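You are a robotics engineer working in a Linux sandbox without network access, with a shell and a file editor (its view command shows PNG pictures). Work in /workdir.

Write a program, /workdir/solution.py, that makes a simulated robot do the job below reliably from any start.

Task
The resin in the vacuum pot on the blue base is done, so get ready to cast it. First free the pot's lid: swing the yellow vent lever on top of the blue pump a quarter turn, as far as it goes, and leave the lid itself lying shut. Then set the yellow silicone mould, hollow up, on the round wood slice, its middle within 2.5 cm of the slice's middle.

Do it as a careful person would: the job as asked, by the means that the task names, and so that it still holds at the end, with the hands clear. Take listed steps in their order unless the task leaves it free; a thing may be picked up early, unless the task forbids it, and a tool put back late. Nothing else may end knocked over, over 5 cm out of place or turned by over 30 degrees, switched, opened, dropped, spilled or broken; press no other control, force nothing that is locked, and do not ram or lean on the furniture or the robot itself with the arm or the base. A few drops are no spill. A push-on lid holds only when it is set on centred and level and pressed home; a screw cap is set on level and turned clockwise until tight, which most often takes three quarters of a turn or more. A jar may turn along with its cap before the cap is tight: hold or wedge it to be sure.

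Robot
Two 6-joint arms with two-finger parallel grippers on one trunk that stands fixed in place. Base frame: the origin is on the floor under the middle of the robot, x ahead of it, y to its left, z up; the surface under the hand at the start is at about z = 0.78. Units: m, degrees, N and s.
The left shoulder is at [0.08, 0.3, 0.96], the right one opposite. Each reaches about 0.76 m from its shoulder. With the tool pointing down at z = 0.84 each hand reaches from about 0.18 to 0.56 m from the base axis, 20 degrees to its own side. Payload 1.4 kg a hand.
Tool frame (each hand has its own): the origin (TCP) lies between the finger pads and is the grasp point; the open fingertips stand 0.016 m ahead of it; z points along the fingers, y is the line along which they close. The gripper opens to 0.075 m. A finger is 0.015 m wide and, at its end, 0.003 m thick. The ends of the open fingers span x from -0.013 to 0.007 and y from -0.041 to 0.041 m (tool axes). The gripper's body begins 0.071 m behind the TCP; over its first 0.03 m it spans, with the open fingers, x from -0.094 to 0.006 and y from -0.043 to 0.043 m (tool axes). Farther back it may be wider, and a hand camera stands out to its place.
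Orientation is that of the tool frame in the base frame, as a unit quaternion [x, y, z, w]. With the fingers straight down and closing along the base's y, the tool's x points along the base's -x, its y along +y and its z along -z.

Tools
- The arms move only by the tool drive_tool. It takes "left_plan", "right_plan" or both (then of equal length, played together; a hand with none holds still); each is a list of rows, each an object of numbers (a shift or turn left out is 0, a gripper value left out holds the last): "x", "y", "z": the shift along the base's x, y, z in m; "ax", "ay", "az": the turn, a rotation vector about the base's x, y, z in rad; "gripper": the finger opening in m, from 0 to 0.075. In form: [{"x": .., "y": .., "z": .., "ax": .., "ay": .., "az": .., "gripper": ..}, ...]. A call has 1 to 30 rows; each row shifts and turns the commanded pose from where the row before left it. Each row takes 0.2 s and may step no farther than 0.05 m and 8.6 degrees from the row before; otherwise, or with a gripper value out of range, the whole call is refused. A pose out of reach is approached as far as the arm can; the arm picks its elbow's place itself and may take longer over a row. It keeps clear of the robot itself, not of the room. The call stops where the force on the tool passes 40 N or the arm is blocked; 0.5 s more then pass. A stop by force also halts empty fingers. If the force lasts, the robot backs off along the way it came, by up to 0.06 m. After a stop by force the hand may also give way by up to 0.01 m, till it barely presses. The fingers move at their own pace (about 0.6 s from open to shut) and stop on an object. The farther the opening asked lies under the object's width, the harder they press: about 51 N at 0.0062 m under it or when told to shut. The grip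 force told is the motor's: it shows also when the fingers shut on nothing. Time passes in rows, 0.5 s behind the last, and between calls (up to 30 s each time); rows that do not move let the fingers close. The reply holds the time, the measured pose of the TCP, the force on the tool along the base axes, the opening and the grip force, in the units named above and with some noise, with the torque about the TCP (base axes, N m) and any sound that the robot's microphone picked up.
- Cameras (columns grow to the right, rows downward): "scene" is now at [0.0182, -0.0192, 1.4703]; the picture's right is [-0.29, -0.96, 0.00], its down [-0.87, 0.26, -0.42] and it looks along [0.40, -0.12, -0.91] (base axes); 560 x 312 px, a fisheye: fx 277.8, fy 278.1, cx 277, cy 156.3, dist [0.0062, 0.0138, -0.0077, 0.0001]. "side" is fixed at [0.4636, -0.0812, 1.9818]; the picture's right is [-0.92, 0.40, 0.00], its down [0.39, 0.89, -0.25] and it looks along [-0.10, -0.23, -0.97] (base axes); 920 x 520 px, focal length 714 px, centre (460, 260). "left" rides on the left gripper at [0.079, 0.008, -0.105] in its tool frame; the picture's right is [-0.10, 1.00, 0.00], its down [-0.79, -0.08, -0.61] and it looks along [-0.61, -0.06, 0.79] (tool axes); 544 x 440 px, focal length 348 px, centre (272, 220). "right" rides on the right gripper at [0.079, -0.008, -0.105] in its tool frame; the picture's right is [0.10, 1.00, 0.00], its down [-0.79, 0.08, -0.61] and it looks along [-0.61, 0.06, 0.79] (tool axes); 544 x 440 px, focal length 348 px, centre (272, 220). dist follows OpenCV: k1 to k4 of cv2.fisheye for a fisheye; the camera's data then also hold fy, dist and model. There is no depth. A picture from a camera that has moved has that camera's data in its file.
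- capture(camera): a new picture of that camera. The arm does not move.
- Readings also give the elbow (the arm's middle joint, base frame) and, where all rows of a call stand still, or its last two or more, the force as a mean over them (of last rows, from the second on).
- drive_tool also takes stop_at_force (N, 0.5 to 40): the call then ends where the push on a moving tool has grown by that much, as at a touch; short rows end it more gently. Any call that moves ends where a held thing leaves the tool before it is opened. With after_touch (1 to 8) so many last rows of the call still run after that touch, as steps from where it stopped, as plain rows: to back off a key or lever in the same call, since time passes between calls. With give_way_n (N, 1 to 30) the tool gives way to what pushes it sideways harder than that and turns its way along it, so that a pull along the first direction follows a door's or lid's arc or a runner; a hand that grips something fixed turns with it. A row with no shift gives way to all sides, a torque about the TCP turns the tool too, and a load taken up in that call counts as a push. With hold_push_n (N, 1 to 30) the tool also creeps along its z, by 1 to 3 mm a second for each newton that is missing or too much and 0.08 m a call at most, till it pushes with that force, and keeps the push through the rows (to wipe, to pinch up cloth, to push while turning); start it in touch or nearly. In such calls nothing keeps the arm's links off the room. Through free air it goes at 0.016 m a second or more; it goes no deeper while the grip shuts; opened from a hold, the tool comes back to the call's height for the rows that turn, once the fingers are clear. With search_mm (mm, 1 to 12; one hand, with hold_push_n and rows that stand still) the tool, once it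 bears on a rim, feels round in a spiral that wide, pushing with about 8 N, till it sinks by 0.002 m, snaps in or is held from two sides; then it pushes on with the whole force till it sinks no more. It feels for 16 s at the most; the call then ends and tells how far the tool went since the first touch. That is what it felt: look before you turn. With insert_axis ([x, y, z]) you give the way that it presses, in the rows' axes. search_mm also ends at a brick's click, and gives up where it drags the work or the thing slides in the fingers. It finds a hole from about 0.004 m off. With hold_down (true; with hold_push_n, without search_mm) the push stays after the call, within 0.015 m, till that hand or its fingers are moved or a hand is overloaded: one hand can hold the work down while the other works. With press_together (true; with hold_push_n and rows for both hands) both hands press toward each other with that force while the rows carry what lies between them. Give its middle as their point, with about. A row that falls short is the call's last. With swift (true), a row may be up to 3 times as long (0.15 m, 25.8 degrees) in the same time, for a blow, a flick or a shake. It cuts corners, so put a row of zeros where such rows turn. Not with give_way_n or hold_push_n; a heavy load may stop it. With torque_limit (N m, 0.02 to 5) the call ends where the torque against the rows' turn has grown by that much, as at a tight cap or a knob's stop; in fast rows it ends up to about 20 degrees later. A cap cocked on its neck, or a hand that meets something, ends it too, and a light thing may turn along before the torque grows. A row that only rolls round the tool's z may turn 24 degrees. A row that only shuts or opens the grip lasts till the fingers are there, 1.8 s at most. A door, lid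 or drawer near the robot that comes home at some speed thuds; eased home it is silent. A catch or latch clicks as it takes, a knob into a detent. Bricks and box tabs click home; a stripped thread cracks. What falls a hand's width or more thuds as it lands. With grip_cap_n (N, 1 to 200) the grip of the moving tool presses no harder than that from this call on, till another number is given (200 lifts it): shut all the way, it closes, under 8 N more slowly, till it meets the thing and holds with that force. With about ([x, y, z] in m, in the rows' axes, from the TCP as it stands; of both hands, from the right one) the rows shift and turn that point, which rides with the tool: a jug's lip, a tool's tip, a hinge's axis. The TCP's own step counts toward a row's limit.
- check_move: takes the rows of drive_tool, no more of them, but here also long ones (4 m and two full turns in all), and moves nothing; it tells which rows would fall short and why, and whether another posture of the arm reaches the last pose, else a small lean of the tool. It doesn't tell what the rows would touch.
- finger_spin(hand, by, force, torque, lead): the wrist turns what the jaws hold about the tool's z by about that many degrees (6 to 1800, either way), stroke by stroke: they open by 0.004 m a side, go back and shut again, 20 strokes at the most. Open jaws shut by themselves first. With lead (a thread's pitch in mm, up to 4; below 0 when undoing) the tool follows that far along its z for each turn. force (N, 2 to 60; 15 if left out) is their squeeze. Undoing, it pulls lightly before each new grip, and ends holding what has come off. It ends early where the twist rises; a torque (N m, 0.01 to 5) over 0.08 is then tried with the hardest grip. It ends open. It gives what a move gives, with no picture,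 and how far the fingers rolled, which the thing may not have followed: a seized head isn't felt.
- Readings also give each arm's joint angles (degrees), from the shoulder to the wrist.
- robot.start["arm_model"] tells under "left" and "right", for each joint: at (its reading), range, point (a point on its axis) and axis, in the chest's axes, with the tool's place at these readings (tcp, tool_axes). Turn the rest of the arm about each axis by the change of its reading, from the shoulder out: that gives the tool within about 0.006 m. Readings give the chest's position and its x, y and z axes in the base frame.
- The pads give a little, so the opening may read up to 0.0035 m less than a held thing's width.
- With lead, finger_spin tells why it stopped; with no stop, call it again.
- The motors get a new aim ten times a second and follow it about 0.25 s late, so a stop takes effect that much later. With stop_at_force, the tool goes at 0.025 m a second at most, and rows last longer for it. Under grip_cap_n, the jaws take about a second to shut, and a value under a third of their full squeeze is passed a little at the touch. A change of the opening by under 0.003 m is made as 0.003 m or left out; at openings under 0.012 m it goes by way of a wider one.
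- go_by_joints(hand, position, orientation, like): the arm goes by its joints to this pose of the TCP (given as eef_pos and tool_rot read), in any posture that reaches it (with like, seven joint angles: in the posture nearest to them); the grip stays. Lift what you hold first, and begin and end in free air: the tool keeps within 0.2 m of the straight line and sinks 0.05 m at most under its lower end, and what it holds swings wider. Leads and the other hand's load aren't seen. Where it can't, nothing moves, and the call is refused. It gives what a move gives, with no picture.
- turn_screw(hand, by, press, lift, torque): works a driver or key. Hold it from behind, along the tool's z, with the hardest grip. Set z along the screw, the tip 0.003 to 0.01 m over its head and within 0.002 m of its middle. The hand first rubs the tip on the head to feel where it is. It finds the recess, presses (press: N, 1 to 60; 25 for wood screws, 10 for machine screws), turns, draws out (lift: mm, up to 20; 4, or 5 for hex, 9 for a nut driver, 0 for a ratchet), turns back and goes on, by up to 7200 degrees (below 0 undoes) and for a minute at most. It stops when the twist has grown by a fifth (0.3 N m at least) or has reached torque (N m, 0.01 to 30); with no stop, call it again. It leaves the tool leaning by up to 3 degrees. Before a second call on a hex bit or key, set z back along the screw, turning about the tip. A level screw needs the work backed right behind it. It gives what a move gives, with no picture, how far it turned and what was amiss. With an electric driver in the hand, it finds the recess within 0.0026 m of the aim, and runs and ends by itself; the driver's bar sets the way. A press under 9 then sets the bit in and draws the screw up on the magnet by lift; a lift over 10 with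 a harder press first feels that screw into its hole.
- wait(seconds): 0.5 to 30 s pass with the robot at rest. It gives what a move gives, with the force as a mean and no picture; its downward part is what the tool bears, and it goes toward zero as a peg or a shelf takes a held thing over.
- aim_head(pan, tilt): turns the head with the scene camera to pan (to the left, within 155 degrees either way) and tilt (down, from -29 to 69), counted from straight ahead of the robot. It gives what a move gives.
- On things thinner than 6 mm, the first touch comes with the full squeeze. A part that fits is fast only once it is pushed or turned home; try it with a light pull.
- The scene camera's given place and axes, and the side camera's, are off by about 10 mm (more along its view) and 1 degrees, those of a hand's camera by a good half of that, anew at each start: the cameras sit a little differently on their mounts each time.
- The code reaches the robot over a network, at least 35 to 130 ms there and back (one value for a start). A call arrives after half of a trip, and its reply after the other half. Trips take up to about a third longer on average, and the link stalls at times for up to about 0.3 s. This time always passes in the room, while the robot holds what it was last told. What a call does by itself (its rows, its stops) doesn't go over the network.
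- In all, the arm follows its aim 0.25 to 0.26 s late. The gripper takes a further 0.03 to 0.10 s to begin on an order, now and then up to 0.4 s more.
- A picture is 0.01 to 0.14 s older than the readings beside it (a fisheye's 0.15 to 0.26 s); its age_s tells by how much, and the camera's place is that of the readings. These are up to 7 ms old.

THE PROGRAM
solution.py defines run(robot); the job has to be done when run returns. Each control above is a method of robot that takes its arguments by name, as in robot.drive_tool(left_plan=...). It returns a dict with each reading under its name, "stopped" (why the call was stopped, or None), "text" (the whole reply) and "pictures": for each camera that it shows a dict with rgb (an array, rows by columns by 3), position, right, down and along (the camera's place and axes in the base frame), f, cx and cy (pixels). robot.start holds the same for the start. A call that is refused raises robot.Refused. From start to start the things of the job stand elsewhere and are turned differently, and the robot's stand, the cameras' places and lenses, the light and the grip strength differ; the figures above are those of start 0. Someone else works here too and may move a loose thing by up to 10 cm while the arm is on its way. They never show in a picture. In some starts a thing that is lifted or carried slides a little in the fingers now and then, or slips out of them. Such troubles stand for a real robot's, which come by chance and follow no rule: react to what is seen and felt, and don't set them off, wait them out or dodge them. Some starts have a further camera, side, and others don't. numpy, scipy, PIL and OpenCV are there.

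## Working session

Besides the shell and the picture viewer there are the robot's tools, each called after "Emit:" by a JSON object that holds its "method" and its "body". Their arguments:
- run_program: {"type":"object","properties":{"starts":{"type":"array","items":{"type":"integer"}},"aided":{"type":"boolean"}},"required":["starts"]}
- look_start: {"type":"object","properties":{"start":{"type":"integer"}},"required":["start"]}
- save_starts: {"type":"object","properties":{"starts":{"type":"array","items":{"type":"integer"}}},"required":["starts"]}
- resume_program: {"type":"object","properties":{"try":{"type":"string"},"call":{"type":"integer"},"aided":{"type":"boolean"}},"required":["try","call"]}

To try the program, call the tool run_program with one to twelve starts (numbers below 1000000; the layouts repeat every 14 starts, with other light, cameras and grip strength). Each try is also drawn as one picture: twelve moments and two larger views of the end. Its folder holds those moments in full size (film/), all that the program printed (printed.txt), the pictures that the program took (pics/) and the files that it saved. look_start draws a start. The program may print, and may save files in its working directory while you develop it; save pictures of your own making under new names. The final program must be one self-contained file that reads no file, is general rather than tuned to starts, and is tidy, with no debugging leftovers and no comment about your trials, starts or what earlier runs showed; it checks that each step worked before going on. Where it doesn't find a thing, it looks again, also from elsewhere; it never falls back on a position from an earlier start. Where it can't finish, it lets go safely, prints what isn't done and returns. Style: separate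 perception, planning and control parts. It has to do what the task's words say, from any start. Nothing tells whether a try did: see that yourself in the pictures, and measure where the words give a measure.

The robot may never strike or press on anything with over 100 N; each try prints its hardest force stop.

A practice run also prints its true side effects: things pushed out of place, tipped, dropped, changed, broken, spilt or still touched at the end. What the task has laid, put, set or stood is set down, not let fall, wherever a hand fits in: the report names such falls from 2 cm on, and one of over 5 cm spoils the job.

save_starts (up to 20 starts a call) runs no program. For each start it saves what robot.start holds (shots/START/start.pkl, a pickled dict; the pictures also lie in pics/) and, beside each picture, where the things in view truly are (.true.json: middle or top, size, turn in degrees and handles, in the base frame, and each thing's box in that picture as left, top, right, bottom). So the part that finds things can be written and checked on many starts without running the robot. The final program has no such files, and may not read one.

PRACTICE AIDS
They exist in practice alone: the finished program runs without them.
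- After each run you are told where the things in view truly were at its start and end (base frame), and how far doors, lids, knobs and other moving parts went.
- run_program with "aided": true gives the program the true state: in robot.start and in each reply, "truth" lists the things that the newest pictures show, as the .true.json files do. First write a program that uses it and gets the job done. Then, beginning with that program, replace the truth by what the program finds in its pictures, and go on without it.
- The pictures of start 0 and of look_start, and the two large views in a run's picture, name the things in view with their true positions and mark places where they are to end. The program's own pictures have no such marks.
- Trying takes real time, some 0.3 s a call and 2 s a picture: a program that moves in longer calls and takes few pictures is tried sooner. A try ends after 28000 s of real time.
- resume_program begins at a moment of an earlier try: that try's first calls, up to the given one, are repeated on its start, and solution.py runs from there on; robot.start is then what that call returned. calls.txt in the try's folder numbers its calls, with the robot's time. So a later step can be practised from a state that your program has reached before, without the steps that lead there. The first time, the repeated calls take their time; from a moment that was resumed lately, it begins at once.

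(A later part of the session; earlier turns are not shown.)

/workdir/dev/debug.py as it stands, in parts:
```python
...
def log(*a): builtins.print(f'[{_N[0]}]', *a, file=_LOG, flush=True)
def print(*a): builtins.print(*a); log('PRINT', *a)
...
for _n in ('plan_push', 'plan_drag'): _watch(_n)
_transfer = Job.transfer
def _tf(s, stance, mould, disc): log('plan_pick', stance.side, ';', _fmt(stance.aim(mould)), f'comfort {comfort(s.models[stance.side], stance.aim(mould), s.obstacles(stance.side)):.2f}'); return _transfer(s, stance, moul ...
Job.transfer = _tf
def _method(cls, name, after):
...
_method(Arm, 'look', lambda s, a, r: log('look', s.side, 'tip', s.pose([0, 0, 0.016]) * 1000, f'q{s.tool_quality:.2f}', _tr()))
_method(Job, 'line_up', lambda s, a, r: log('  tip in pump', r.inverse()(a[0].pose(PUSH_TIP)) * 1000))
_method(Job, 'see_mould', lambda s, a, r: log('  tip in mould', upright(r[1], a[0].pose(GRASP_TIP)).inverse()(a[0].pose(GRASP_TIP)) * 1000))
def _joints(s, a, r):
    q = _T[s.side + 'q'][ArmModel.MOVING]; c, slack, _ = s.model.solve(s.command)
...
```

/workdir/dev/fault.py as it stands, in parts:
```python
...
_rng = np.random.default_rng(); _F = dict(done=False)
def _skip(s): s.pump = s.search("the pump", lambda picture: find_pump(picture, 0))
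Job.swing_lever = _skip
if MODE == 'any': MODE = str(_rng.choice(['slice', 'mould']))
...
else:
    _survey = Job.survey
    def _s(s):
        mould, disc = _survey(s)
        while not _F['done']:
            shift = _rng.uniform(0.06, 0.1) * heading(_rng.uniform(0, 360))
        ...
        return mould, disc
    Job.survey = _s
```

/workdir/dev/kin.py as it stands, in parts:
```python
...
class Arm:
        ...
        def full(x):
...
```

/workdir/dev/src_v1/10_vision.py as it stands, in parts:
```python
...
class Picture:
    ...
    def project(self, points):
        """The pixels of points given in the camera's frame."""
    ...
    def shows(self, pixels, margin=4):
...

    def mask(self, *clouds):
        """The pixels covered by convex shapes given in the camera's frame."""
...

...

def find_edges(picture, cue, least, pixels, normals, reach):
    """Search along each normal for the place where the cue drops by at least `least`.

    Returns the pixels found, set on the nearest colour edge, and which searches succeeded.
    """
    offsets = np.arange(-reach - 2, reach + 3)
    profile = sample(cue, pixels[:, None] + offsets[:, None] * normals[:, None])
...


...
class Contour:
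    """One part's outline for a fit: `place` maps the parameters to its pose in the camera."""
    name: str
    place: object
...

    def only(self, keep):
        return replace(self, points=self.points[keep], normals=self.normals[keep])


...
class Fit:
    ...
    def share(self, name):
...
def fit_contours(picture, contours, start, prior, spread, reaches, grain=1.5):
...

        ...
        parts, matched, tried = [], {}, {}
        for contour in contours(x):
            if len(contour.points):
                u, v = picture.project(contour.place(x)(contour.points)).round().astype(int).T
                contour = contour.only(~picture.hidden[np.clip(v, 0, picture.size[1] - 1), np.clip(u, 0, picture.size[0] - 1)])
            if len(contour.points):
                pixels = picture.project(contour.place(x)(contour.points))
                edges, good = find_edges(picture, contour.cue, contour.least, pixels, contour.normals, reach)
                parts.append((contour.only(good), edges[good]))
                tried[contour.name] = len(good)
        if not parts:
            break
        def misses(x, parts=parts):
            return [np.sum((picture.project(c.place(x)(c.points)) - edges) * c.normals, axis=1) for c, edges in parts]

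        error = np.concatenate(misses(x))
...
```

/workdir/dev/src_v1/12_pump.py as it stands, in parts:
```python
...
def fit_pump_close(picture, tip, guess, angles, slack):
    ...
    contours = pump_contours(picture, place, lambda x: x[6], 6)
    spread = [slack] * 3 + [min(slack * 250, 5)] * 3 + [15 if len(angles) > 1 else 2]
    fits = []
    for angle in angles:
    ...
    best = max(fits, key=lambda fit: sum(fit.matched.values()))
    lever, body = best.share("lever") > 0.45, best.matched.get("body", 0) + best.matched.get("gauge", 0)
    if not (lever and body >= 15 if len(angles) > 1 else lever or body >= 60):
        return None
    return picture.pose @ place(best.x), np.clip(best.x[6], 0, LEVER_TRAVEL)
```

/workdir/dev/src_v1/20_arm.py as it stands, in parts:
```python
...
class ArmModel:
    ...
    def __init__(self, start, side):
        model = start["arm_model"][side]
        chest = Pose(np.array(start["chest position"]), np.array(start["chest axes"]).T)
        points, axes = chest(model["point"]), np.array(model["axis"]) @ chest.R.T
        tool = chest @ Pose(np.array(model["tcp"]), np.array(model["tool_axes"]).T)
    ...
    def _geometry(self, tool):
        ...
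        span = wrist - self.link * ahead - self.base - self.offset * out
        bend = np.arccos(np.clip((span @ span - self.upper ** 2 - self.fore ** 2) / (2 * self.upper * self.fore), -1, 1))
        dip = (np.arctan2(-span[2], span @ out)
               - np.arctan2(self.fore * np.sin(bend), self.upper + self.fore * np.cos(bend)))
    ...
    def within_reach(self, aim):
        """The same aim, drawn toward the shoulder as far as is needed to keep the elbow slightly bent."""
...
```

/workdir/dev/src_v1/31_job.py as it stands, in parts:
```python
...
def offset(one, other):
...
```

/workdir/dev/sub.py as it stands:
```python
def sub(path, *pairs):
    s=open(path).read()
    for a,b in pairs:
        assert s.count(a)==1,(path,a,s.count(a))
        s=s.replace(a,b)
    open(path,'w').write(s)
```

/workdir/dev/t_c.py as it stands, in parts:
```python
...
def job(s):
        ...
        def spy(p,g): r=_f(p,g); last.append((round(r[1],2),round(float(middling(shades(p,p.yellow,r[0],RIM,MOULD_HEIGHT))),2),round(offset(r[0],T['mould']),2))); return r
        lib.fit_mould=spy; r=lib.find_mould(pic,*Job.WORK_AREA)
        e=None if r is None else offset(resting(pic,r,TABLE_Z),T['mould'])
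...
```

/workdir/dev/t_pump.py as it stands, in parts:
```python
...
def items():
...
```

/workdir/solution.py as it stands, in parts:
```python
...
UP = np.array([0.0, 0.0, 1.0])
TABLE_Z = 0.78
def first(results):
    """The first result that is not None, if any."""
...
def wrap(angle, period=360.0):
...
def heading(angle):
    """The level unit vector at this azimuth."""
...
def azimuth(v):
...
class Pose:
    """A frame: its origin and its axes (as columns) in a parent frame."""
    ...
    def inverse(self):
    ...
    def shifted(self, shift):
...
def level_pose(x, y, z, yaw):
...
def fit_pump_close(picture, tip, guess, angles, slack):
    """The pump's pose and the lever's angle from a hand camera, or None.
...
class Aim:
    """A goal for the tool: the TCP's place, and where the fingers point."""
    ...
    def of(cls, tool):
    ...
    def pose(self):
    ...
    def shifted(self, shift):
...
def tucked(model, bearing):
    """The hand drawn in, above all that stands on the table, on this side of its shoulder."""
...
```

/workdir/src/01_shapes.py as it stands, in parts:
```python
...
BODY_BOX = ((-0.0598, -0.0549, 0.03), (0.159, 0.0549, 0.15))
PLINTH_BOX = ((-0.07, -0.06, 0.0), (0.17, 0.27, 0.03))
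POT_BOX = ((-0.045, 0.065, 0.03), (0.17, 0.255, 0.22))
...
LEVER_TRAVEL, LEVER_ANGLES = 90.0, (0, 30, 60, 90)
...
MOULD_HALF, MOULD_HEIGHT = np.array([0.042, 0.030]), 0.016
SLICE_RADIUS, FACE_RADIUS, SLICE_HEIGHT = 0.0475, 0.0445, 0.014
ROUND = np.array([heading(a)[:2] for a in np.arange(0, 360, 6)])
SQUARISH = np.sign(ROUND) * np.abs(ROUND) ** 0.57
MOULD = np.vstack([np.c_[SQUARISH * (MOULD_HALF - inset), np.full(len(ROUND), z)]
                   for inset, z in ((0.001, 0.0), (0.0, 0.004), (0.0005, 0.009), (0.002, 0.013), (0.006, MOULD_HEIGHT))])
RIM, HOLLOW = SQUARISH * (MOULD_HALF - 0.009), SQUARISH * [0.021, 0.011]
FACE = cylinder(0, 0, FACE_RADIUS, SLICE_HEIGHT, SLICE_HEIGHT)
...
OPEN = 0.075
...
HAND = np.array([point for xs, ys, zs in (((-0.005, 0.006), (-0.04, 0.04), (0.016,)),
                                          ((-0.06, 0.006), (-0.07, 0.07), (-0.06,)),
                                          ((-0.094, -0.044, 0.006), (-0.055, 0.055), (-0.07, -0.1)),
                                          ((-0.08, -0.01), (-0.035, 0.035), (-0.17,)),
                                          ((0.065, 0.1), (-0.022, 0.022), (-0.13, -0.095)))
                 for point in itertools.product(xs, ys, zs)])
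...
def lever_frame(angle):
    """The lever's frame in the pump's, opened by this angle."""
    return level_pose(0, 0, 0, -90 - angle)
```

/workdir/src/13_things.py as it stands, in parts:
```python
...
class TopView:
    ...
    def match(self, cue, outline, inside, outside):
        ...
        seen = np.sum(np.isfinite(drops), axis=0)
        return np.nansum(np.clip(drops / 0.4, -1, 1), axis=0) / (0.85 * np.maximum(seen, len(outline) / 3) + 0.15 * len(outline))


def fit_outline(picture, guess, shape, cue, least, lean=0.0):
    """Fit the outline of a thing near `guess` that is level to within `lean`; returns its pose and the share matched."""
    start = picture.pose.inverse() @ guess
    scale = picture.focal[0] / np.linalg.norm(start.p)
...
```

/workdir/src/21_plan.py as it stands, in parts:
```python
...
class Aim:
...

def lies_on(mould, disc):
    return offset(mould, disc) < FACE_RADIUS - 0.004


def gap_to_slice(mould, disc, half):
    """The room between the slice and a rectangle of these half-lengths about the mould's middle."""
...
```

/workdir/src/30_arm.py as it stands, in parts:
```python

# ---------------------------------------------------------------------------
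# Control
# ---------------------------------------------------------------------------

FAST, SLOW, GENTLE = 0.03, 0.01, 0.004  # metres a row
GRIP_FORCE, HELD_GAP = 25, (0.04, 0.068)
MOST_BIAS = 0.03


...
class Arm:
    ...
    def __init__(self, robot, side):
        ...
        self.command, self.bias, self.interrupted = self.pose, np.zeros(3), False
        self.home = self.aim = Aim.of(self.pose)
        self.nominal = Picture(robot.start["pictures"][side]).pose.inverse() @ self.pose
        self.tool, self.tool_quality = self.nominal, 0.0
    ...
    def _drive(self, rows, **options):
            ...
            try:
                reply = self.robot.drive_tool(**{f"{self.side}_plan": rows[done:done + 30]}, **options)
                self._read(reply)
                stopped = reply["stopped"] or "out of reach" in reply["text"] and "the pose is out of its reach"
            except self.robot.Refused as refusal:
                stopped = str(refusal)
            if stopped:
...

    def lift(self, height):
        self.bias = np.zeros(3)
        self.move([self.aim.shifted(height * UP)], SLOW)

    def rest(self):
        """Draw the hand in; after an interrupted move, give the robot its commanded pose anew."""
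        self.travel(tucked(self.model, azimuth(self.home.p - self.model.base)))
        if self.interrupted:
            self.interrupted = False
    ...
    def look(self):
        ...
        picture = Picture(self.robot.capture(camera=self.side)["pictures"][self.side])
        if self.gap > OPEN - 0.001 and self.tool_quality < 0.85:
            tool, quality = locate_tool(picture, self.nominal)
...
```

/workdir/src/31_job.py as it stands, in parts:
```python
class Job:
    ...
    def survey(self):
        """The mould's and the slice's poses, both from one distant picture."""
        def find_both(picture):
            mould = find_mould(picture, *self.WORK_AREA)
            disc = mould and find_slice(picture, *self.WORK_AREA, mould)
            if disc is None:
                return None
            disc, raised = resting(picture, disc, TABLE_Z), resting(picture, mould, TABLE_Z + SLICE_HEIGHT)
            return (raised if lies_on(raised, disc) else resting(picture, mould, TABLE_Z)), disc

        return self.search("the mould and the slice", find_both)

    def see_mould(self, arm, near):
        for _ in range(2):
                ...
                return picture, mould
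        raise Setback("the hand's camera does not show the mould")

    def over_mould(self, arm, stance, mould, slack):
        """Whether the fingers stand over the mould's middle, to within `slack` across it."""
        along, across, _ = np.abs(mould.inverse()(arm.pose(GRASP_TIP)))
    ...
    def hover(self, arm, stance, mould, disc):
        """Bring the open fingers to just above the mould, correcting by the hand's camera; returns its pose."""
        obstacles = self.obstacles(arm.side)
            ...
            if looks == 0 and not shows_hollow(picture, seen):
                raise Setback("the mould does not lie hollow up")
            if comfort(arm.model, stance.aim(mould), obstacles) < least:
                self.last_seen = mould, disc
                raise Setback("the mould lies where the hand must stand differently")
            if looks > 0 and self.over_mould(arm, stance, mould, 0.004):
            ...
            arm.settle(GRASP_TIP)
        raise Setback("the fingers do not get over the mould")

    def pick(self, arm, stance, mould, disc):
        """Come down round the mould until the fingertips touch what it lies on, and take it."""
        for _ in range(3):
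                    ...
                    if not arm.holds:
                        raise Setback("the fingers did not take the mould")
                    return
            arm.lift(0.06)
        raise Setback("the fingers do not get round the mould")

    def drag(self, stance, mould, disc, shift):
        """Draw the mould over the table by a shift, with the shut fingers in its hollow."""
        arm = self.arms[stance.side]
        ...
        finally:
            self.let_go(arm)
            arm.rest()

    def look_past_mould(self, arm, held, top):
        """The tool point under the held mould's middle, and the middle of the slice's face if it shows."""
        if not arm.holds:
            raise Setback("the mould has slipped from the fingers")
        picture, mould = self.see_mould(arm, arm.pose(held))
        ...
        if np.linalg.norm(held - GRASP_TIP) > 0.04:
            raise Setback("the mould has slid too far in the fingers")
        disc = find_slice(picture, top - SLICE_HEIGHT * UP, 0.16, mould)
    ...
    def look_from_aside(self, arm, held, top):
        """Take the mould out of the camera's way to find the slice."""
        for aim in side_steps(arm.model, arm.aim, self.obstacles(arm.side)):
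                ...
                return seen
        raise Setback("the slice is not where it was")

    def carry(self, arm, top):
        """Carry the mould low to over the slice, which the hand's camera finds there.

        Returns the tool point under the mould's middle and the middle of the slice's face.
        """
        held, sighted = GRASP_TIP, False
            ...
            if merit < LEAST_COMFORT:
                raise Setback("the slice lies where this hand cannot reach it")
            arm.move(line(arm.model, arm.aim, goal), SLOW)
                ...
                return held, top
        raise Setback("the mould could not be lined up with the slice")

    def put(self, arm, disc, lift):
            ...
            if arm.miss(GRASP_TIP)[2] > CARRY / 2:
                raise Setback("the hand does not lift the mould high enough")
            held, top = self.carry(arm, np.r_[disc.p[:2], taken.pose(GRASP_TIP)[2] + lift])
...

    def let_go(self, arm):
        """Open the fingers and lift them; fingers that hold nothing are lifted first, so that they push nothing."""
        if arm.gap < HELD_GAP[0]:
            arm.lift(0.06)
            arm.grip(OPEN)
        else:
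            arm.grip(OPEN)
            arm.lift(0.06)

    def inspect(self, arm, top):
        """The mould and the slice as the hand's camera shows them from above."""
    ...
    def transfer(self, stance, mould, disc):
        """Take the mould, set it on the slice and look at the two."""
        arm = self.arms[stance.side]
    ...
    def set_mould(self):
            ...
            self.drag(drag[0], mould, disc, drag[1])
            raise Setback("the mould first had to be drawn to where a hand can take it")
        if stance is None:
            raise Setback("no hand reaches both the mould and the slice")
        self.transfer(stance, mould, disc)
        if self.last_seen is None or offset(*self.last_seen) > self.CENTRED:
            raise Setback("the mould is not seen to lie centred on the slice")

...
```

```bash
cd /workdir; cat > /tmp/e5.py <<'EOF'
import sys; sys.path.insert(0,'dev')
from sub import sub
sub('src/01_shapes.py',
('''MOULD = np.vstack([np.c_[SQUARISH * (MOULD_HALF - inset), np.full(len(ROUND), z)]
                   for inset, z in ((0.001, 0.0), (0.0, 0.004), (0.0005, 0.009), (0.002, 0.013), (0.006, MOULD_HEIGHT))])
''','''MOULD_PROFILE = ((0.001, 0.0), (0.0, 0.004), (0.0005, 0.009), (0.002, 0.013), (0.006, MOULD_HEIGHT))
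MOULD = np.vstack([np.c_[SQUARISH * (MOULD_HALF - inset), np.full(len(ROUND), z)] for inset, z in MOULD_PROFILE])
'''))
sub('src/10_vision.py',
('''                u, v = picture.project(contour.place(x)(contour.points)).round().astype(int).T
                contour = contour.only(~picture.hidden[np.clip(v, 0, picture.size[1] - 1), np.clip(u, 0, picture.size[0] - 1)])
            if len(contour.points):
                pixels = picture.project(contour.place(x)(contour.points))
                edges, good = find_edges(picture, contour.cue, contour.least, pixels, contour.normals, reach)
                parts.append((contour.only(good), edges[good]))
                tried[contour.name] = len(good)
''','''                contour = contour.only(~picture.covers(contour.pixels(picture, x)))
            if len(contour.points):
                edges, good = find_edges(picture, contour, contour.pixels(picture, x), reach)
                parts.append((contour.only(good), edges[good]))
                tried[contour.name] = len(good)
'''),
('''        for contour in contours(x):
            if len(contour.points):
                contour = contour.only(~picture.covers(contour.pixels(picture, x)))
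''','''        for contour in contours(x):
            contour = contour.only(~picture.covers(contour.pixels(picture, x)))
'''),
('''            return [np.sum((picture.project(c.place(x)(c.points)) - edges) * c.normals, axis=1) for c, edges in parts]
''','''            return [np.sum((c.pixels(picture, x) - edges) * c.normals, axis=1) for c, edges in parts]
'''),
('''    def only(self, keep):''','''    def pixels(self, picture, x):
        return picture.project(self.place(x)(self.points))

    def only(self, keep):'''),
('''    def mask(self, *clouds):''','''    def covers(self, pixels):
        """Which of these pixels are hidden."""
        columns, rows = np.clip(np.round(pixels).astype(int), 0, self.size - 1).T
        return self.hidden[rows, columns]

    def mask(self, *clouds):'''),
('''def find_edges(picture, cue, least, pixels, normals, reach):
    """Search along each normal for the place where the cue drops by at least `least`.

    Returns the pixels found, set on the nearest colour edge, and which searches succeeded.
    """
''','''def find_edges(picture, contour, pixels, reach):
    """Search from each of a contour's pixels, along its normal, for the place where its cue drops.

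    Returns the pixels found, set on the nearest colour edge, and which searches succeeded.
    """
    cue, least, normals = contour.cue, contour.least, contour.normals
'''),
('''    """One part's outline for a fit: `place` maps the parameters to its pose in the camera."""
''','''    """One part's outline for a fit.

    `place` maps the fit's parameters to the part's pose in the camera; outward across
    the outline, the image `cue` drops by at least `least`.
    """
'''))
sub('src/13_things.py',
('''        return np.nansum(np.clip(drops / 0.4, -1, 1), axis=0) / (0.85 * np.maximum(seen, len(outline) / 3) + 0.15 * len(outline))
''','''        possible = 0.85 * np.maximum(seen, len(outline) / 3) + 0.15 * len(outline)
        return np.nansum(np.clip(drops / 0.4, -1, 1), axis=0) / possible
'''),
('''    """Fit the outline of a thing near `guess` that is level to within `lean`; returns its pose and the share matched."""
''','''    """The pose of a thing near `guess`, level to within `lean`, and the share of its outline that matches."""
'''))
sub('src/20_arm.py',
('''        bend = np.arccos(np.clip((span @ span - self.upper ** 2 - self.fore ** 2) / (2 * self.upper * self.fore), -1, 1))
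''','''        cosine = (span @ span - self.upper ** 2 - self.fore ** 2) / (2 * self.upper * self.fore)
        bend = np.arccos(np.clip(cosine, -1, 1))
'''))
sub('src/12_pump.py',
('''    lever, body = best.share("lever") > 0.45, best.matched.get("body", 0) + best.matched.get("gauge", 0)
    if not (lever and body >= 15 if len(angles) > 1 else lever or body >= 60):
        return None
    return picture.pose @ place(best.x), np.clip(best.x[6], 0, LEVER_TRAVEL)
''','''    lever_seen = best.share("lever") > 0.45
    body_points = best.matched.get("body", 0) + best.matched.get("gauge", 0)
    if angle_known:
        trusted = lever_seen or body_points >= 60
    else:
        trusted = lever_seen and body_points >= 15
    return (picture.pose @ place(best.x), np.clip(best.x[6], 0, LEVER_TRAVEL)) if trusted else None
'''),
('''    spread = [slack] * 3 + [min(slack * 250, 5)] * 3 + [15 if len(angles) > 1 else 2]
''','''    angle_known = len(angles) == 1
    spread = [slack] * 3 + [min(slack * 250, 5)] * 3 + [2 if angle_known else 15]
'''))
sub('src/30_arm.py',
('''        """Draw the hand in; after an interrupted move, give the robot its commanded pose anew."""
        self.travel(tucked(self.model, azimuth(self.home.p - self.model.base)))
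''','''        """Draw the hand in and open it; after an interrupted move, give the robot its commanded pose anew."""
        self.travel(tucked(self.model, self.rest_bearing))
        if self.gap < HELD_GAP[1]:
            self.grip(OPEN)
'''),
('''        self.home = self.aim = Aim.of(self.pose)
''','''        self.aim, self.rest_bearing = Aim.of(self.pose), azimuth(self.pose.p - self.model.base)
'''),
('''    def lift(self, height):
        self.bias = np.zeros(3)
        self.move([self.aim.shifted(height * UP)], SLOW)
''','''    def lift(self):
        self.bias = np.zeros(3)
        self.move([self.aim.shifted(0.06 * UP)], SLOW)

    def let_go(self):
        """Release what the fingers hold and lift them; empty ones stay shut, so that they push nothing aside."""
        if self.holds:
            self.grip(OPEN)
        self.lift()
'''),
('''            try:
                reply = self.robot.drive_tool(**{f"{self.side}_plan": rows[done:done + 30]}, **options)
                self._read(reply)
                stopped = reply["stopped"] or "out of reach" in reply["text"] and "the pose is out of its reach"
''','''            try:
                reply = self.robot.drive_tool(**{f"{self.side}_plan": rows[done:done + 30]}, **options)
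                self._read(reply)
                stopped = "the pose is out of reach" if "out of reach" in reply["text"] else reply["stopped"]
'''))
sub('src/31_job.py',
('''    def let_go(self, arm):
        """Open the fingers and lift them; fingers that hold nothing are lifted first, so that they push nothing."""
        if arm.gap < HELD_GAP[0]:
            arm.lift(0.06)
            arm.grip(OPEN)
        else:
            arm.grip(OPEN)
            arm.lift(0.06)

''',''),
('''            self.let_go(arm)
            arm.rest()
''','''            arm.lift()
            arm.rest()
'''),
('''                self.let_go(arm)
''','''                arm.let_go()
'''),
('arm.lift(0.06)','arm.lift()'))
EOF
python /tmp/e5.py; grep -n "\.home\|find_edges" src/*.py dev/debug.py dev/fault.py
cat > build.sh <<'EOF'
#!/bin/bash
cd /workdir
python - <<'PY'
import glob
open('solution.py','w').write('\n\n\n'.join(open(f).read().strip('\n') for f in sorted(glob.glob('src/*.py')))+'\n')
PY
[ "$1" = dev ] && cat dev/debug.py >> solution.py; python -m py_compile solution.py && wc -l solution.py
EOF
./build.sh; python - <<'EOF'
import ast,re
s=open('/workdir/solution.py').read(); t=ast.parse(s)
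names=set()
for n in ast.walk(t):
    if isinstance(n,(ast.FunctionDef,ast.ClassDef)): names.add(n.name)
    if isinstance(n,ast.Name) and isinstance(n.ctx,ast.Store): names.add(n.id)
    if isinstance(n,ast.Attribute) and isinstance(n.ctx,ast.Store): names.add(n.attr)
    if isinstance(n,ast.alias): names.add(n.asname or n.name)
print([x for x in names if len(re.findall(r'\b'+x+r'\b',s))<2])
for f in ast.walk(t):
    if isinstance(f,ast.FunctionDef):
        used={n.id for n in ast.walk(f) if isinstance(n,ast.Name) and isinstance(n.ctx,ast.Load)}
        un=[a.arg for a in f.args.args if a.arg not in used]+[n.id for n in ast.walk(f) if isinstance(n,ast.Name) and isinstance(n.ctx,ast.Store) and n.id not in used and n.id!='_']
        if un: print(f.name,un)
print([i+1 for i,l in enumerate(s.split('\n')) if len(l)>120])
EOF
```

```text
src/10_vision.py:112:def find_edges(picture, contour, pixels, reach):
src/10_vision.py:177:                edges, good = find_edges(picture, contour, contour.pixels(picture, x), reach)
1351 solution.py
['run', '__matmul__', '__call__']
see_pump ['self']
line_up ['self']
push_lever ['self']
see_mould ['self']
over_mould ['self']
[]
```

```bash
cd /workdir; cp -r src dev/src_v2; cat > /tmp/e6.py <<'EOF'
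import sys; sys.path.insert(0,'dev')
from sub import sub
sub('src/30_arm.py',
('''        if self.holds:
            self.grip(OPEN)
        self.lift()
''','''        if SHUT_GAP < self.gap < OPEN_GAP:
            self.grip(OPEN)
        self.lift()
'''),
('''        if self.gap < HELD_GAP[1]:
            self.grip(OPEN)
''','''        if self.gap < OPEN_GAP:
            self.grip(OPEN)
'''),
('''GRIP_FORCE, HELD_GAP = 25, (0.04, 0.068)
''','''GRIP_FORCE = 25  # newtons
SHUT_GAP, HELD_GAP, OPEN_GAP = 0.004, (0.04, 0.068), OPEN - 0.002
'''),
('if self.gap > OPEN - 0.001 and','if self.gap > OPEN_GAP and'))
EOF
python /tmp/e6.py
rm src/31_job.py
cat > src/31_body.py <<'EOF'
class Body:
    """The robot as a whole: its two arms, and the cameras that see the room from afar."""
    HEAD_VIEWS = ((0, 55), (-45, 50), (45, 50), (0, 69), (-90, 50), (90, 50))

    def __init__(self, robot):
        self.robot = robot
        self.arms = {side: Arm(robot, side) for side in ("left", "right")}
        self.models = {side: arm.model for side, arm in self.arms.items()}
        self.chest = chest_frame(robot.start)

    def far_pictures(self):
        """Pictures of the room from all sides; at last with the arms drawn out of the way."""
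        for arms_aside in (False, True):
            if arms_aside:
                for side, bearing in (("left", 75), ("right", -75)):
                    self.arms[side].travel(tucked(self.models[side], bearing))
            for pan, tilt in self.HEAD_VIEWS:
                self.robot.aim_head(pan=float(pan), tilt=float(tilt))
                self.robot.wait(seconds=0.5)
                yield Picture(self.robot.capture(camera="scene")["pictures"]["scene"])
            if "side" in self.robot.start["pictures"]:
                yield Picture(self.robot.capture(camera="side")["pictures"]["side"])

    def search(self, name, find):
        """What `find` gives for the first distant picture in which it finds anything."""
        found = first(map(find, self.far_pictures()))
        if found is None:
            raise Setback(f"{name} could not be found")
        return found
EOF
cat > src/32_lever.py <<'EOF'
def see_pump(arm, guess):
    """The pump and the lever's angle as the hand's camera shows them from the viewpoint."""
    for _ in range(2):
        found = fit_pump_close(arm.look(), arm.pose(PUSH_TIP), guess, LEVER_ANGLES, 0.025)
        if found is not None:
            return found
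    raise Setback("the hand's camera does not show the pump clearly")


def line_up(arm, push, seen, angle):
    """Bring the finger in beside the lever's back, a little low, and return the pump's pose as found on the way.

    Close views show little of the pump, so each is fitted from what was `seen` at the viewpoint.
    """
    def aim(back):
        return push.aim(pump, angle, STAND_OFF, back).shifted(-0.006 * UP * (back == 0))

    def off(goal):
        return np.linalg.norm((goal.pose(PUSH_TIP) - arm.pose(PUSH_TIP)) * [1, 1, 0.5])

    pump = upright(seen, arm.pose(PUSH_TIP))
    for back, tolerance in ((0.05, 0.02), (0.025, 0.006), (0.0, 0.003)):
        for _ in range(3):
            arm.move([aim(back)], SLOW if back > 0.03 else GENTLE)
            arm.settle(PUSH_TIP, max(0.002, tolerance / 2))
            found = fit_pump_close(arm.look(), arm.pose(PUSH_TIP), seen, [angle], 0.008)
            if found is not None:
                pump = upright(found[0], arm.pose(PUSH_TIP))
            if off(arm.model.within_reach(aim(back))) < tolerance:
                break
    if off(aim(0)) > OVERLAP:
        raise Setback("the finger does not get to the lever")
    return pump


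def push_lever(arm, push, pump, angle):
    """Push the lever round in short steps, since the hand dips where the stretched arm turns back."""
    for reached, gap in push.stroke(angle):
        arm.move([push.aim(pump, reached, gap)], GENTLE)
        arm.settle(PUSH_TIP, np.array([0.004, 0.004, 0.005]), 0.015)
        caught_under = gap < 0 and arm.miss(PUSH_TIP)[2] > 0.014
        if caught_under:
            break
    arm.bias *= UP
    arm.move([push.aim(pump, reached, STAND_OFF)], GENTLE)


class Venting:
    """Step one: swing the vent lever to its stop."""

    def __init__(self, body):
        self.body = body
        self.pump = None
        self.last_side = None

    def carry_out(self):
        """Find the pump and work its lever; a further attempt prefers the other hand."""
        self.pump = self.body.search(
            "the pump", lambda picture: first(find_pump(picture, angle) for angle in LEVER_ANGLES))
        models = self.body.models
        fresh = {side: model for side, model in models.items() if side != self.last_side}
        push = plan_push(fresh, self.pump) or plan_push(models, self.pump)
        viewpoint = push and push.viewpoint(models[push.side], self.pump)
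        if viewpoint is None:
            raise Setback("the lever is out of reach")
        arm, self.last_side = self.body.arms[push.side], push.side
        try:
            arm.travel(viewpoint)
            self.swing(arm, push, viewpoint)
        finally:
            arm.rest()

    def swing(self, arm, push, viewpoint):
        """Look and push by turns until the lever is seen at its stop."""
        seen, before = self.pump, -np.inf
        for _ in range(4):
            seen, angle = see_pump(arm, seen)
            goes_no_farther = before > LEVER_TRAVEL - 8 and abs(angle - before) < 1.5
            if angle > LEVER_TRAVEL - 2.5 or goes_no_farther:
                return
            before = angle
            push = plan_push({arm.side: arm.model}, upright(seen, arm.pose(PUSH_TIP))) or push
            try:
                push_lever(arm, push, line_up(arm, push, seen, angle), angle)
            finally:
                arm.move([arm.aim.shifted(-0.06 * heading(arm.aim.yaw))], SLOW)
                arm.bias = np.zeros(3)
                arm.move([viewpoint], SLOW * 1.5)
        raise Setback("the lever does not go all the way")
EOF
cat > src/33_mould.py <<'EOF'
def see_mould(arm, near):
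    """A picture from the hand's camera, and the mould's pose in it."""
    for _ in range(2):
        picture = arm.look()
        mould = find_mould(picture, near, NEARBY)
        if mould is not None:
            return picture, mould
    raise Setback("the hand's camera does not show the mould")


def over_mould(arm, stance, mould, slack):
    """Whether the fingers stand over the mould's middle, to within `slack` across it."""
    along, across, _ = np.abs(mould.inverse()(arm.pose(GRASP_TIP)))
    return along < 0.01 and across < slack and abs(wrap(stance.aim(mould).yaw - arm.aim.yaw)) < 10


def look_past_mould(arm, held, top):
    """The tool point under the held mould's middle, and the middle of the slice's face if it shows."""
    if not arm.holds:
        raise Setback("the mould has slipped from the fingers")
    picture, mould = see_mould(arm, arm.pose(held))
    held = arm.pose.inverse()(mould.p)
    if np.linalg.norm(held - GRASP_TIP) > 0.04:
        raise Setback("the mould has slid too far in the fingers")
    disc = find_slice(picture, top - SLICE_HEIGHT * UP, NEARBY, mould)
    return held, disc and upright(disc, mould.p).p + SLICE_HEIGHT * UP


def inspect(arm, top):
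    """The mould's and the slice's poses as the hand's camera shows them from above, or None."""
    picture, mould = see_mould(arm, top)
    if not shows_hollow(picture, mould):
        raise Setback("the mould does not lie hollow up")
    disc = find_slice(picture, top - SLICE_HEIGHT * UP, NEARBY, mould)
    return disc and (upright(mould, mould.p), upright(disc, mould.p))


class Placing:
    """Step two: set the mould on the slice."""
    CENTRED = 0.016

    def __init__(self, body, pump):
        self.body, self.pump = body, pump
        self.last_seen = None
        self.failed_picks = 0

    def carry_out(self):
        """Move the mould once, going by the last close view of the two things or else by a new distant one."""
        (mould, disc), self.last_seen = self.last_seen or self.body.search("the mould and the slice", find_both), None
        if offset(mould, disc) < self.CENTRED:
            return
        models, obstacles = self.body.models, {side: self.obstacles(side) for side in self.body.arms}
        stance = plan_pick(models, mould, disc, obstacles)
        hemmed_in = stance is None or self.failed_picks >= 2
        drag = hemmed_in and not lies_on(mould, disc) and plan_drag(models, mould, disc, obstacles)
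        if drag:
            self.failed_picks = 0
            self.drag(*drag, mould, disc)
            raise Setback("the mould first had to be drawn to where a hand can take it")
        if stance is None:
            raise Setback("no hand reaches both the mould and the slice")
        self.transfer(stance, mould, disc)
        if self.last_seen is None or offset(*self.last_seen) > self.CENTRED:
            raise Setback("the mould is not seen to lie centred on the slice")

    def obstacles(self, side):
        """What this hand has to keep clear of: the trunk, the pump with its pot, and the other hand."""
        other = next(arm for arm in self.body.arms.values() if arm.side != side)
        return ([(self.body.chest, box) for box in TRUNK_BOXES]
                + [(self.pump, box) for box in (BODY_BOX, POT_BOX, PLINTH_BOX)]
                + [(other.pose, (HAND.min(axis=0) - [0.03, 0.03, 0.15], HAND.max(axis=0) + 0.03))])

    def transfer(self, stance, mould, disc):
        """Take the mould, set it on the slice and look at the two."""
        arm = self.body.arms[stance.side]
        try:
            arm.travel(stance.aim(mould, HOVER))
            try:
                self.failed_picks += 1
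                self.pick(arm, stance, mould, disc)
                self.failed_picks = 0
                top = self.put(arm, disc, 0.0 if lies_on(mould, disc) else SLICE_HEIGHT)
            finally:
                arm.let_go()
            self.last_seen = inspect(arm, top)
        finally:
            arm.rest()

    def drag(self, stance, shift, mould, disc):
        """Draw the mould over the table by a shift, with the shut fingers in its hollow."""
        arm = self.body.arms[stance.side]
        try:
            arm.travel(stance.aim(mould, HOVER))
            mould = self.hover(arm, stance, mould, disc)
            arm.grip(0.0)
            arm.move([stance.aim(mould, IN_HOLLOW)], GENTLE)
            arm.settle(GRASP_TIP, 0.003, 0.006)
            arm.move([arm.aim.shifted(shift + 0.012 * heading(azimuth(shift)))], GENTLE)
            arm.move([arm.aim.shifted(-0.008 * heading(azimuth(shift)))], GENTLE)
        finally:
            arm.let_go()
            arm.rest()

    def hover(self, arm, stance, mould, disc):
        """Bring the open fingers to just above the mould, correcting by the hand's camera; returns its pose."""
        obstacles = self.obstacles(arm.side)
        least = np.clip(comfort(arm.model, stance.aim(mould), obstacles) - 0.6, LEAST_COMFORT - 0.1, 0)
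        for looks in range(6):
            picture, seen = see_mould(arm, mould.p)
            mould = level_mould(seen, arm.pose(GRASP_TIP))
            if looks == 0 and not shows_hollow(picture, seen):
                raise Setback("the mould does not lie hollow up")
            if comfort(arm.model, stance.aim(mould), obstacles) < least:
                self.last_seen = mould, disc
                raise Setback("the mould lies where the hand must stand differently")
            if looks > 0 and over_mould(arm, stance, mould, 0.004):
                return mould
            arm.move([stance.aim(mould, ABOVE)], SLOW)
            arm.settle(GRASP_TIP)
        raise Setback("the fingers do not get over the mould")

    def pick(self, arm, stance, mould, disc):
        """Come down round the mould until the fingertips touch what it lies on, and take it."""
        for _ in range(3):
            mould = self.hover(arm, stance, mould, disc)
            for most_above in (0.005, 0.009):
                arm.move([stance.aim(mould)], GENTLE)
                arm.settle(GRASP_TIP, np.array([0.006, 0.006, 0.002]), 0.008)
                mould = level_mould(see_mould(arm, mould.p)[1], arm.pose(GRASP_TIP))
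                if not over_mould(arm, stance, mould, 0.006):
                    break
                if (arm.pose(GRASP_TIP) - mould.p)[2] < most_above:
                    arm.grip(0.0)
                    if not arm.holds:
                        raise Setback("the fingers did not take the mould")
                    return
            arm.lift()
        raise Setback("the fingers do not get round the mould")

    def put(self, arm, disc, rise):
        """Set the held mould on the slice, whose face lies higher by `rise`, or else back where it was taken."""
        taken = arm.aim
        lifted = taken.shifted((rise + CARRY) * UP)
        try:
            arm.move([lifted], GENTLE)
            arm.settle(GRASP_TIP, 0.004)
            if arm.miss(GRASP_TIP)[2] > CARRY / 2:
                raise Setback("the hand does not lift the mould high enough")
            held, top = self.carry(arm, np.r_[disc.p[:2], taken.pose(GRASP_TIP)[2] + rise])
        except Setback:
            arm.wait(1.5)
            if arm.holds:
                arm.move(line(arm.model, arm.aim, lifted) + [taken], SLOW)
            raise
        arm.move([Aim.putting(held, top, arm.aim.yaw, arm.aim.pitch)], GENTLE)
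        arm.settle(held, 0.003, 0.006)
        return top

    def carry(self, arm, top):
        """Carry the mould low to over the slice, which the hand's camera finds there.

        Returns the tool point under the mould's middle and the middle of the slice's face.
        """
        held, sighted = GRASP_TIP, False
        for _ in range(6):
            goal, merit = plan_put(arm.model, held, top + CARRY * UP, arm.aim, self.obstacles(arm.side))
            if merit < LEAST_COMFORT:
                raise Setback("the slice lies where this hand cannot reach it")
            arm.move(line(arm.model, arm.aim, goal), SLOW)
            arm.settle(held, 0.003)
            held, seen = look_past_mould(arm, held, top)
            if seen is not None:
                top = seen
            elif not sighted:
                top = self.look_from_aside(arm, held, top)
            sighted = True
            if np.linalg.norm((top - arm.pose(held))[:2]) < 0.006:
                return held, top
        raise Setback("the mould could not be lined up with the slice")

    def look_from_aside(self, arm, held, top):
        """Take the mould out of the camera's way to find the slice."""
        for aim in side_steps(arm.model, arm.aim, self.obstacles(arm.side)):
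            arm.move([aim], SLOW)
            arm.settle(held, 0.003)
            seen = look_past_mould(arm, held, top)[1]
            if seen is not None:
                return seen
        raise Setback("the slice is not where it was")
EOF
cat > src/34_run.py <<'EOF'
def attempt(step, tries):
    """Whether a step worked within so many tries."""
    for _ in range(tries):
        try:
            step.carry_out()
            return True
        except Setback as setback:
            print(f"Setback: {setback}.")
    return False


def run(robot):
    body = Body(robot)
    venting = Venting(body)
    if not attempt(venting, 4):
        print("Not done: the vent lever is not at its stop, and the mould is not on the slice.")
    elif not attempt(Placing(body, venting.pump), 9):
        print("Not done: the pot is vented, but the mould is not seen to lie centred on the slice.")
    else:
        print("Done: the pot is vented and the mould lies on the slice.")
EOF
cat > /tmp/e7.py <<'EOF'
import sys; sys.path.insert(0,'dev')
from sub import sub
sub('src/21_plan.py',
('''def lies_on(mould, disc):
    return offset(mould, disc) < FACE_RADIUS - 0.004


''',''))
sub('src/01_shapes.py',
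('''    return level_pose(0, 0, 0, -90 - angle)
''','''    return level_pose(0, 0, 0, -90 - angle)


def chest_frame(reading):
    return Pose(np.array(reading["chest position"]), np.array(reading["chest axes"]).T)


def lies_on(mould, disc):
    """Whether the mould's middle is over the slice's face."""
    return offset(mould, disc) < FACE_RADIUS - 0.004
'''))
sub('src/20_arm.py',
('''        model = start["arm_model"][side]
        chest = Pose(np.array(start["chest position"]), np.array(start["chest axes"]).T)
''','''        model, chest = start["arm_model"][side], chest_frame(start)
'''))
sub('src/10_vision.py',
('''# ---------------------------------------------------------------------------

class Picture:''','''# ---------------------------------------------------------------------------

# Squares to search: all the table that the arms could reach, and the half-width round a known spot.
WORK_AREA = (np.array([0.3, 0.0, TABLE_Z]), 0.7)
NEARBY = 0.16


class Picture:'''))
open('src/13_things.py','a').write('''

def find_both(picture):
    """The mould's and the slice's poses from one distant picture, or None."""
    mould = find_mould(picture, *WORK_AREA)
    disc = mould and find_slice(picture, *WORK_AREA, mould)
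    if disc is None:
        return None
    disc, raised = resting(picture, disc, TABLE_Z), resting(picture, mould, TABLE_Z + SLICE_HEIGHT)
    return (raised if lies_on(raised, disc) else resting(picture, mould, TABLE_Z)), disc
''')
sub('dev/debug.py',
('_transfer = Job.transfer','_transfer = Placing.transfer'),
('s.models[stance.side]','s.body.models[stance.side]'),
('Job.transfer = _tf','Placing.transfer = _tf'),
("""_method(Job, 'line_up', lambda s, a, r: log('  tip in pump', r.inverse()(a[0].pose(PUSH_TIP)) * 1000))
_method(Job, 'see_mould', lambda s, a, r: log('  tip in mould', upright(r[1], a[0].pose(GRASP_TIP)).inverse()(a[0].pose(GRASP_TIP)) * 1000))
""","""def _func(name, after):
    f = globals()[name]
    def g(*a):
        r = f(*a); after(a, r); return r
    globals()[name] = g
_func('line_up', lambda a, r: log('  tip in pump', r.inverse()(a[0].pose(PUSH_TIP)) * 1000))
_func('see_mould', lambda a, r: log('  tip in mould', level_mould(r[1], a[0].pose(GRASP_TIP)).inverse()(a[0].pose(GRASP_TIP)) * 1000))
"""))
s=open('dev/fault.py').read()
s=s.replace('s.search(','s.body.search(').replace('Job.swing_lever','Venting.carry_out').replace("""    _survey = Job.survey
    def _s(s):
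        mould, disc = _survey(s)
""","""    _survey = find_both
    def _s(picture):
        r = _survey(picture)
        if r is None: return None
        mould, disc = r
""").replace('Job.survey = _s','find_both = _s').replace('Job.','Placing.')
open('dev/fault.py','w').write(s)
EOF
python /tmp/e7.py; sed -i 's/Job.WORK_AREA/WORK_AREA/g' dev/t_*.py; ./build.sh; awk 'length>120 {print FILENAME": "FNR": "length}' solution.py; grep -n "Job" solution.py dev/debug.py dev/fault.py
```

```text
1383 solution.py
```

```bash
cd /workdir; ./build.sh dev
```

```text
1450 solution.py
```

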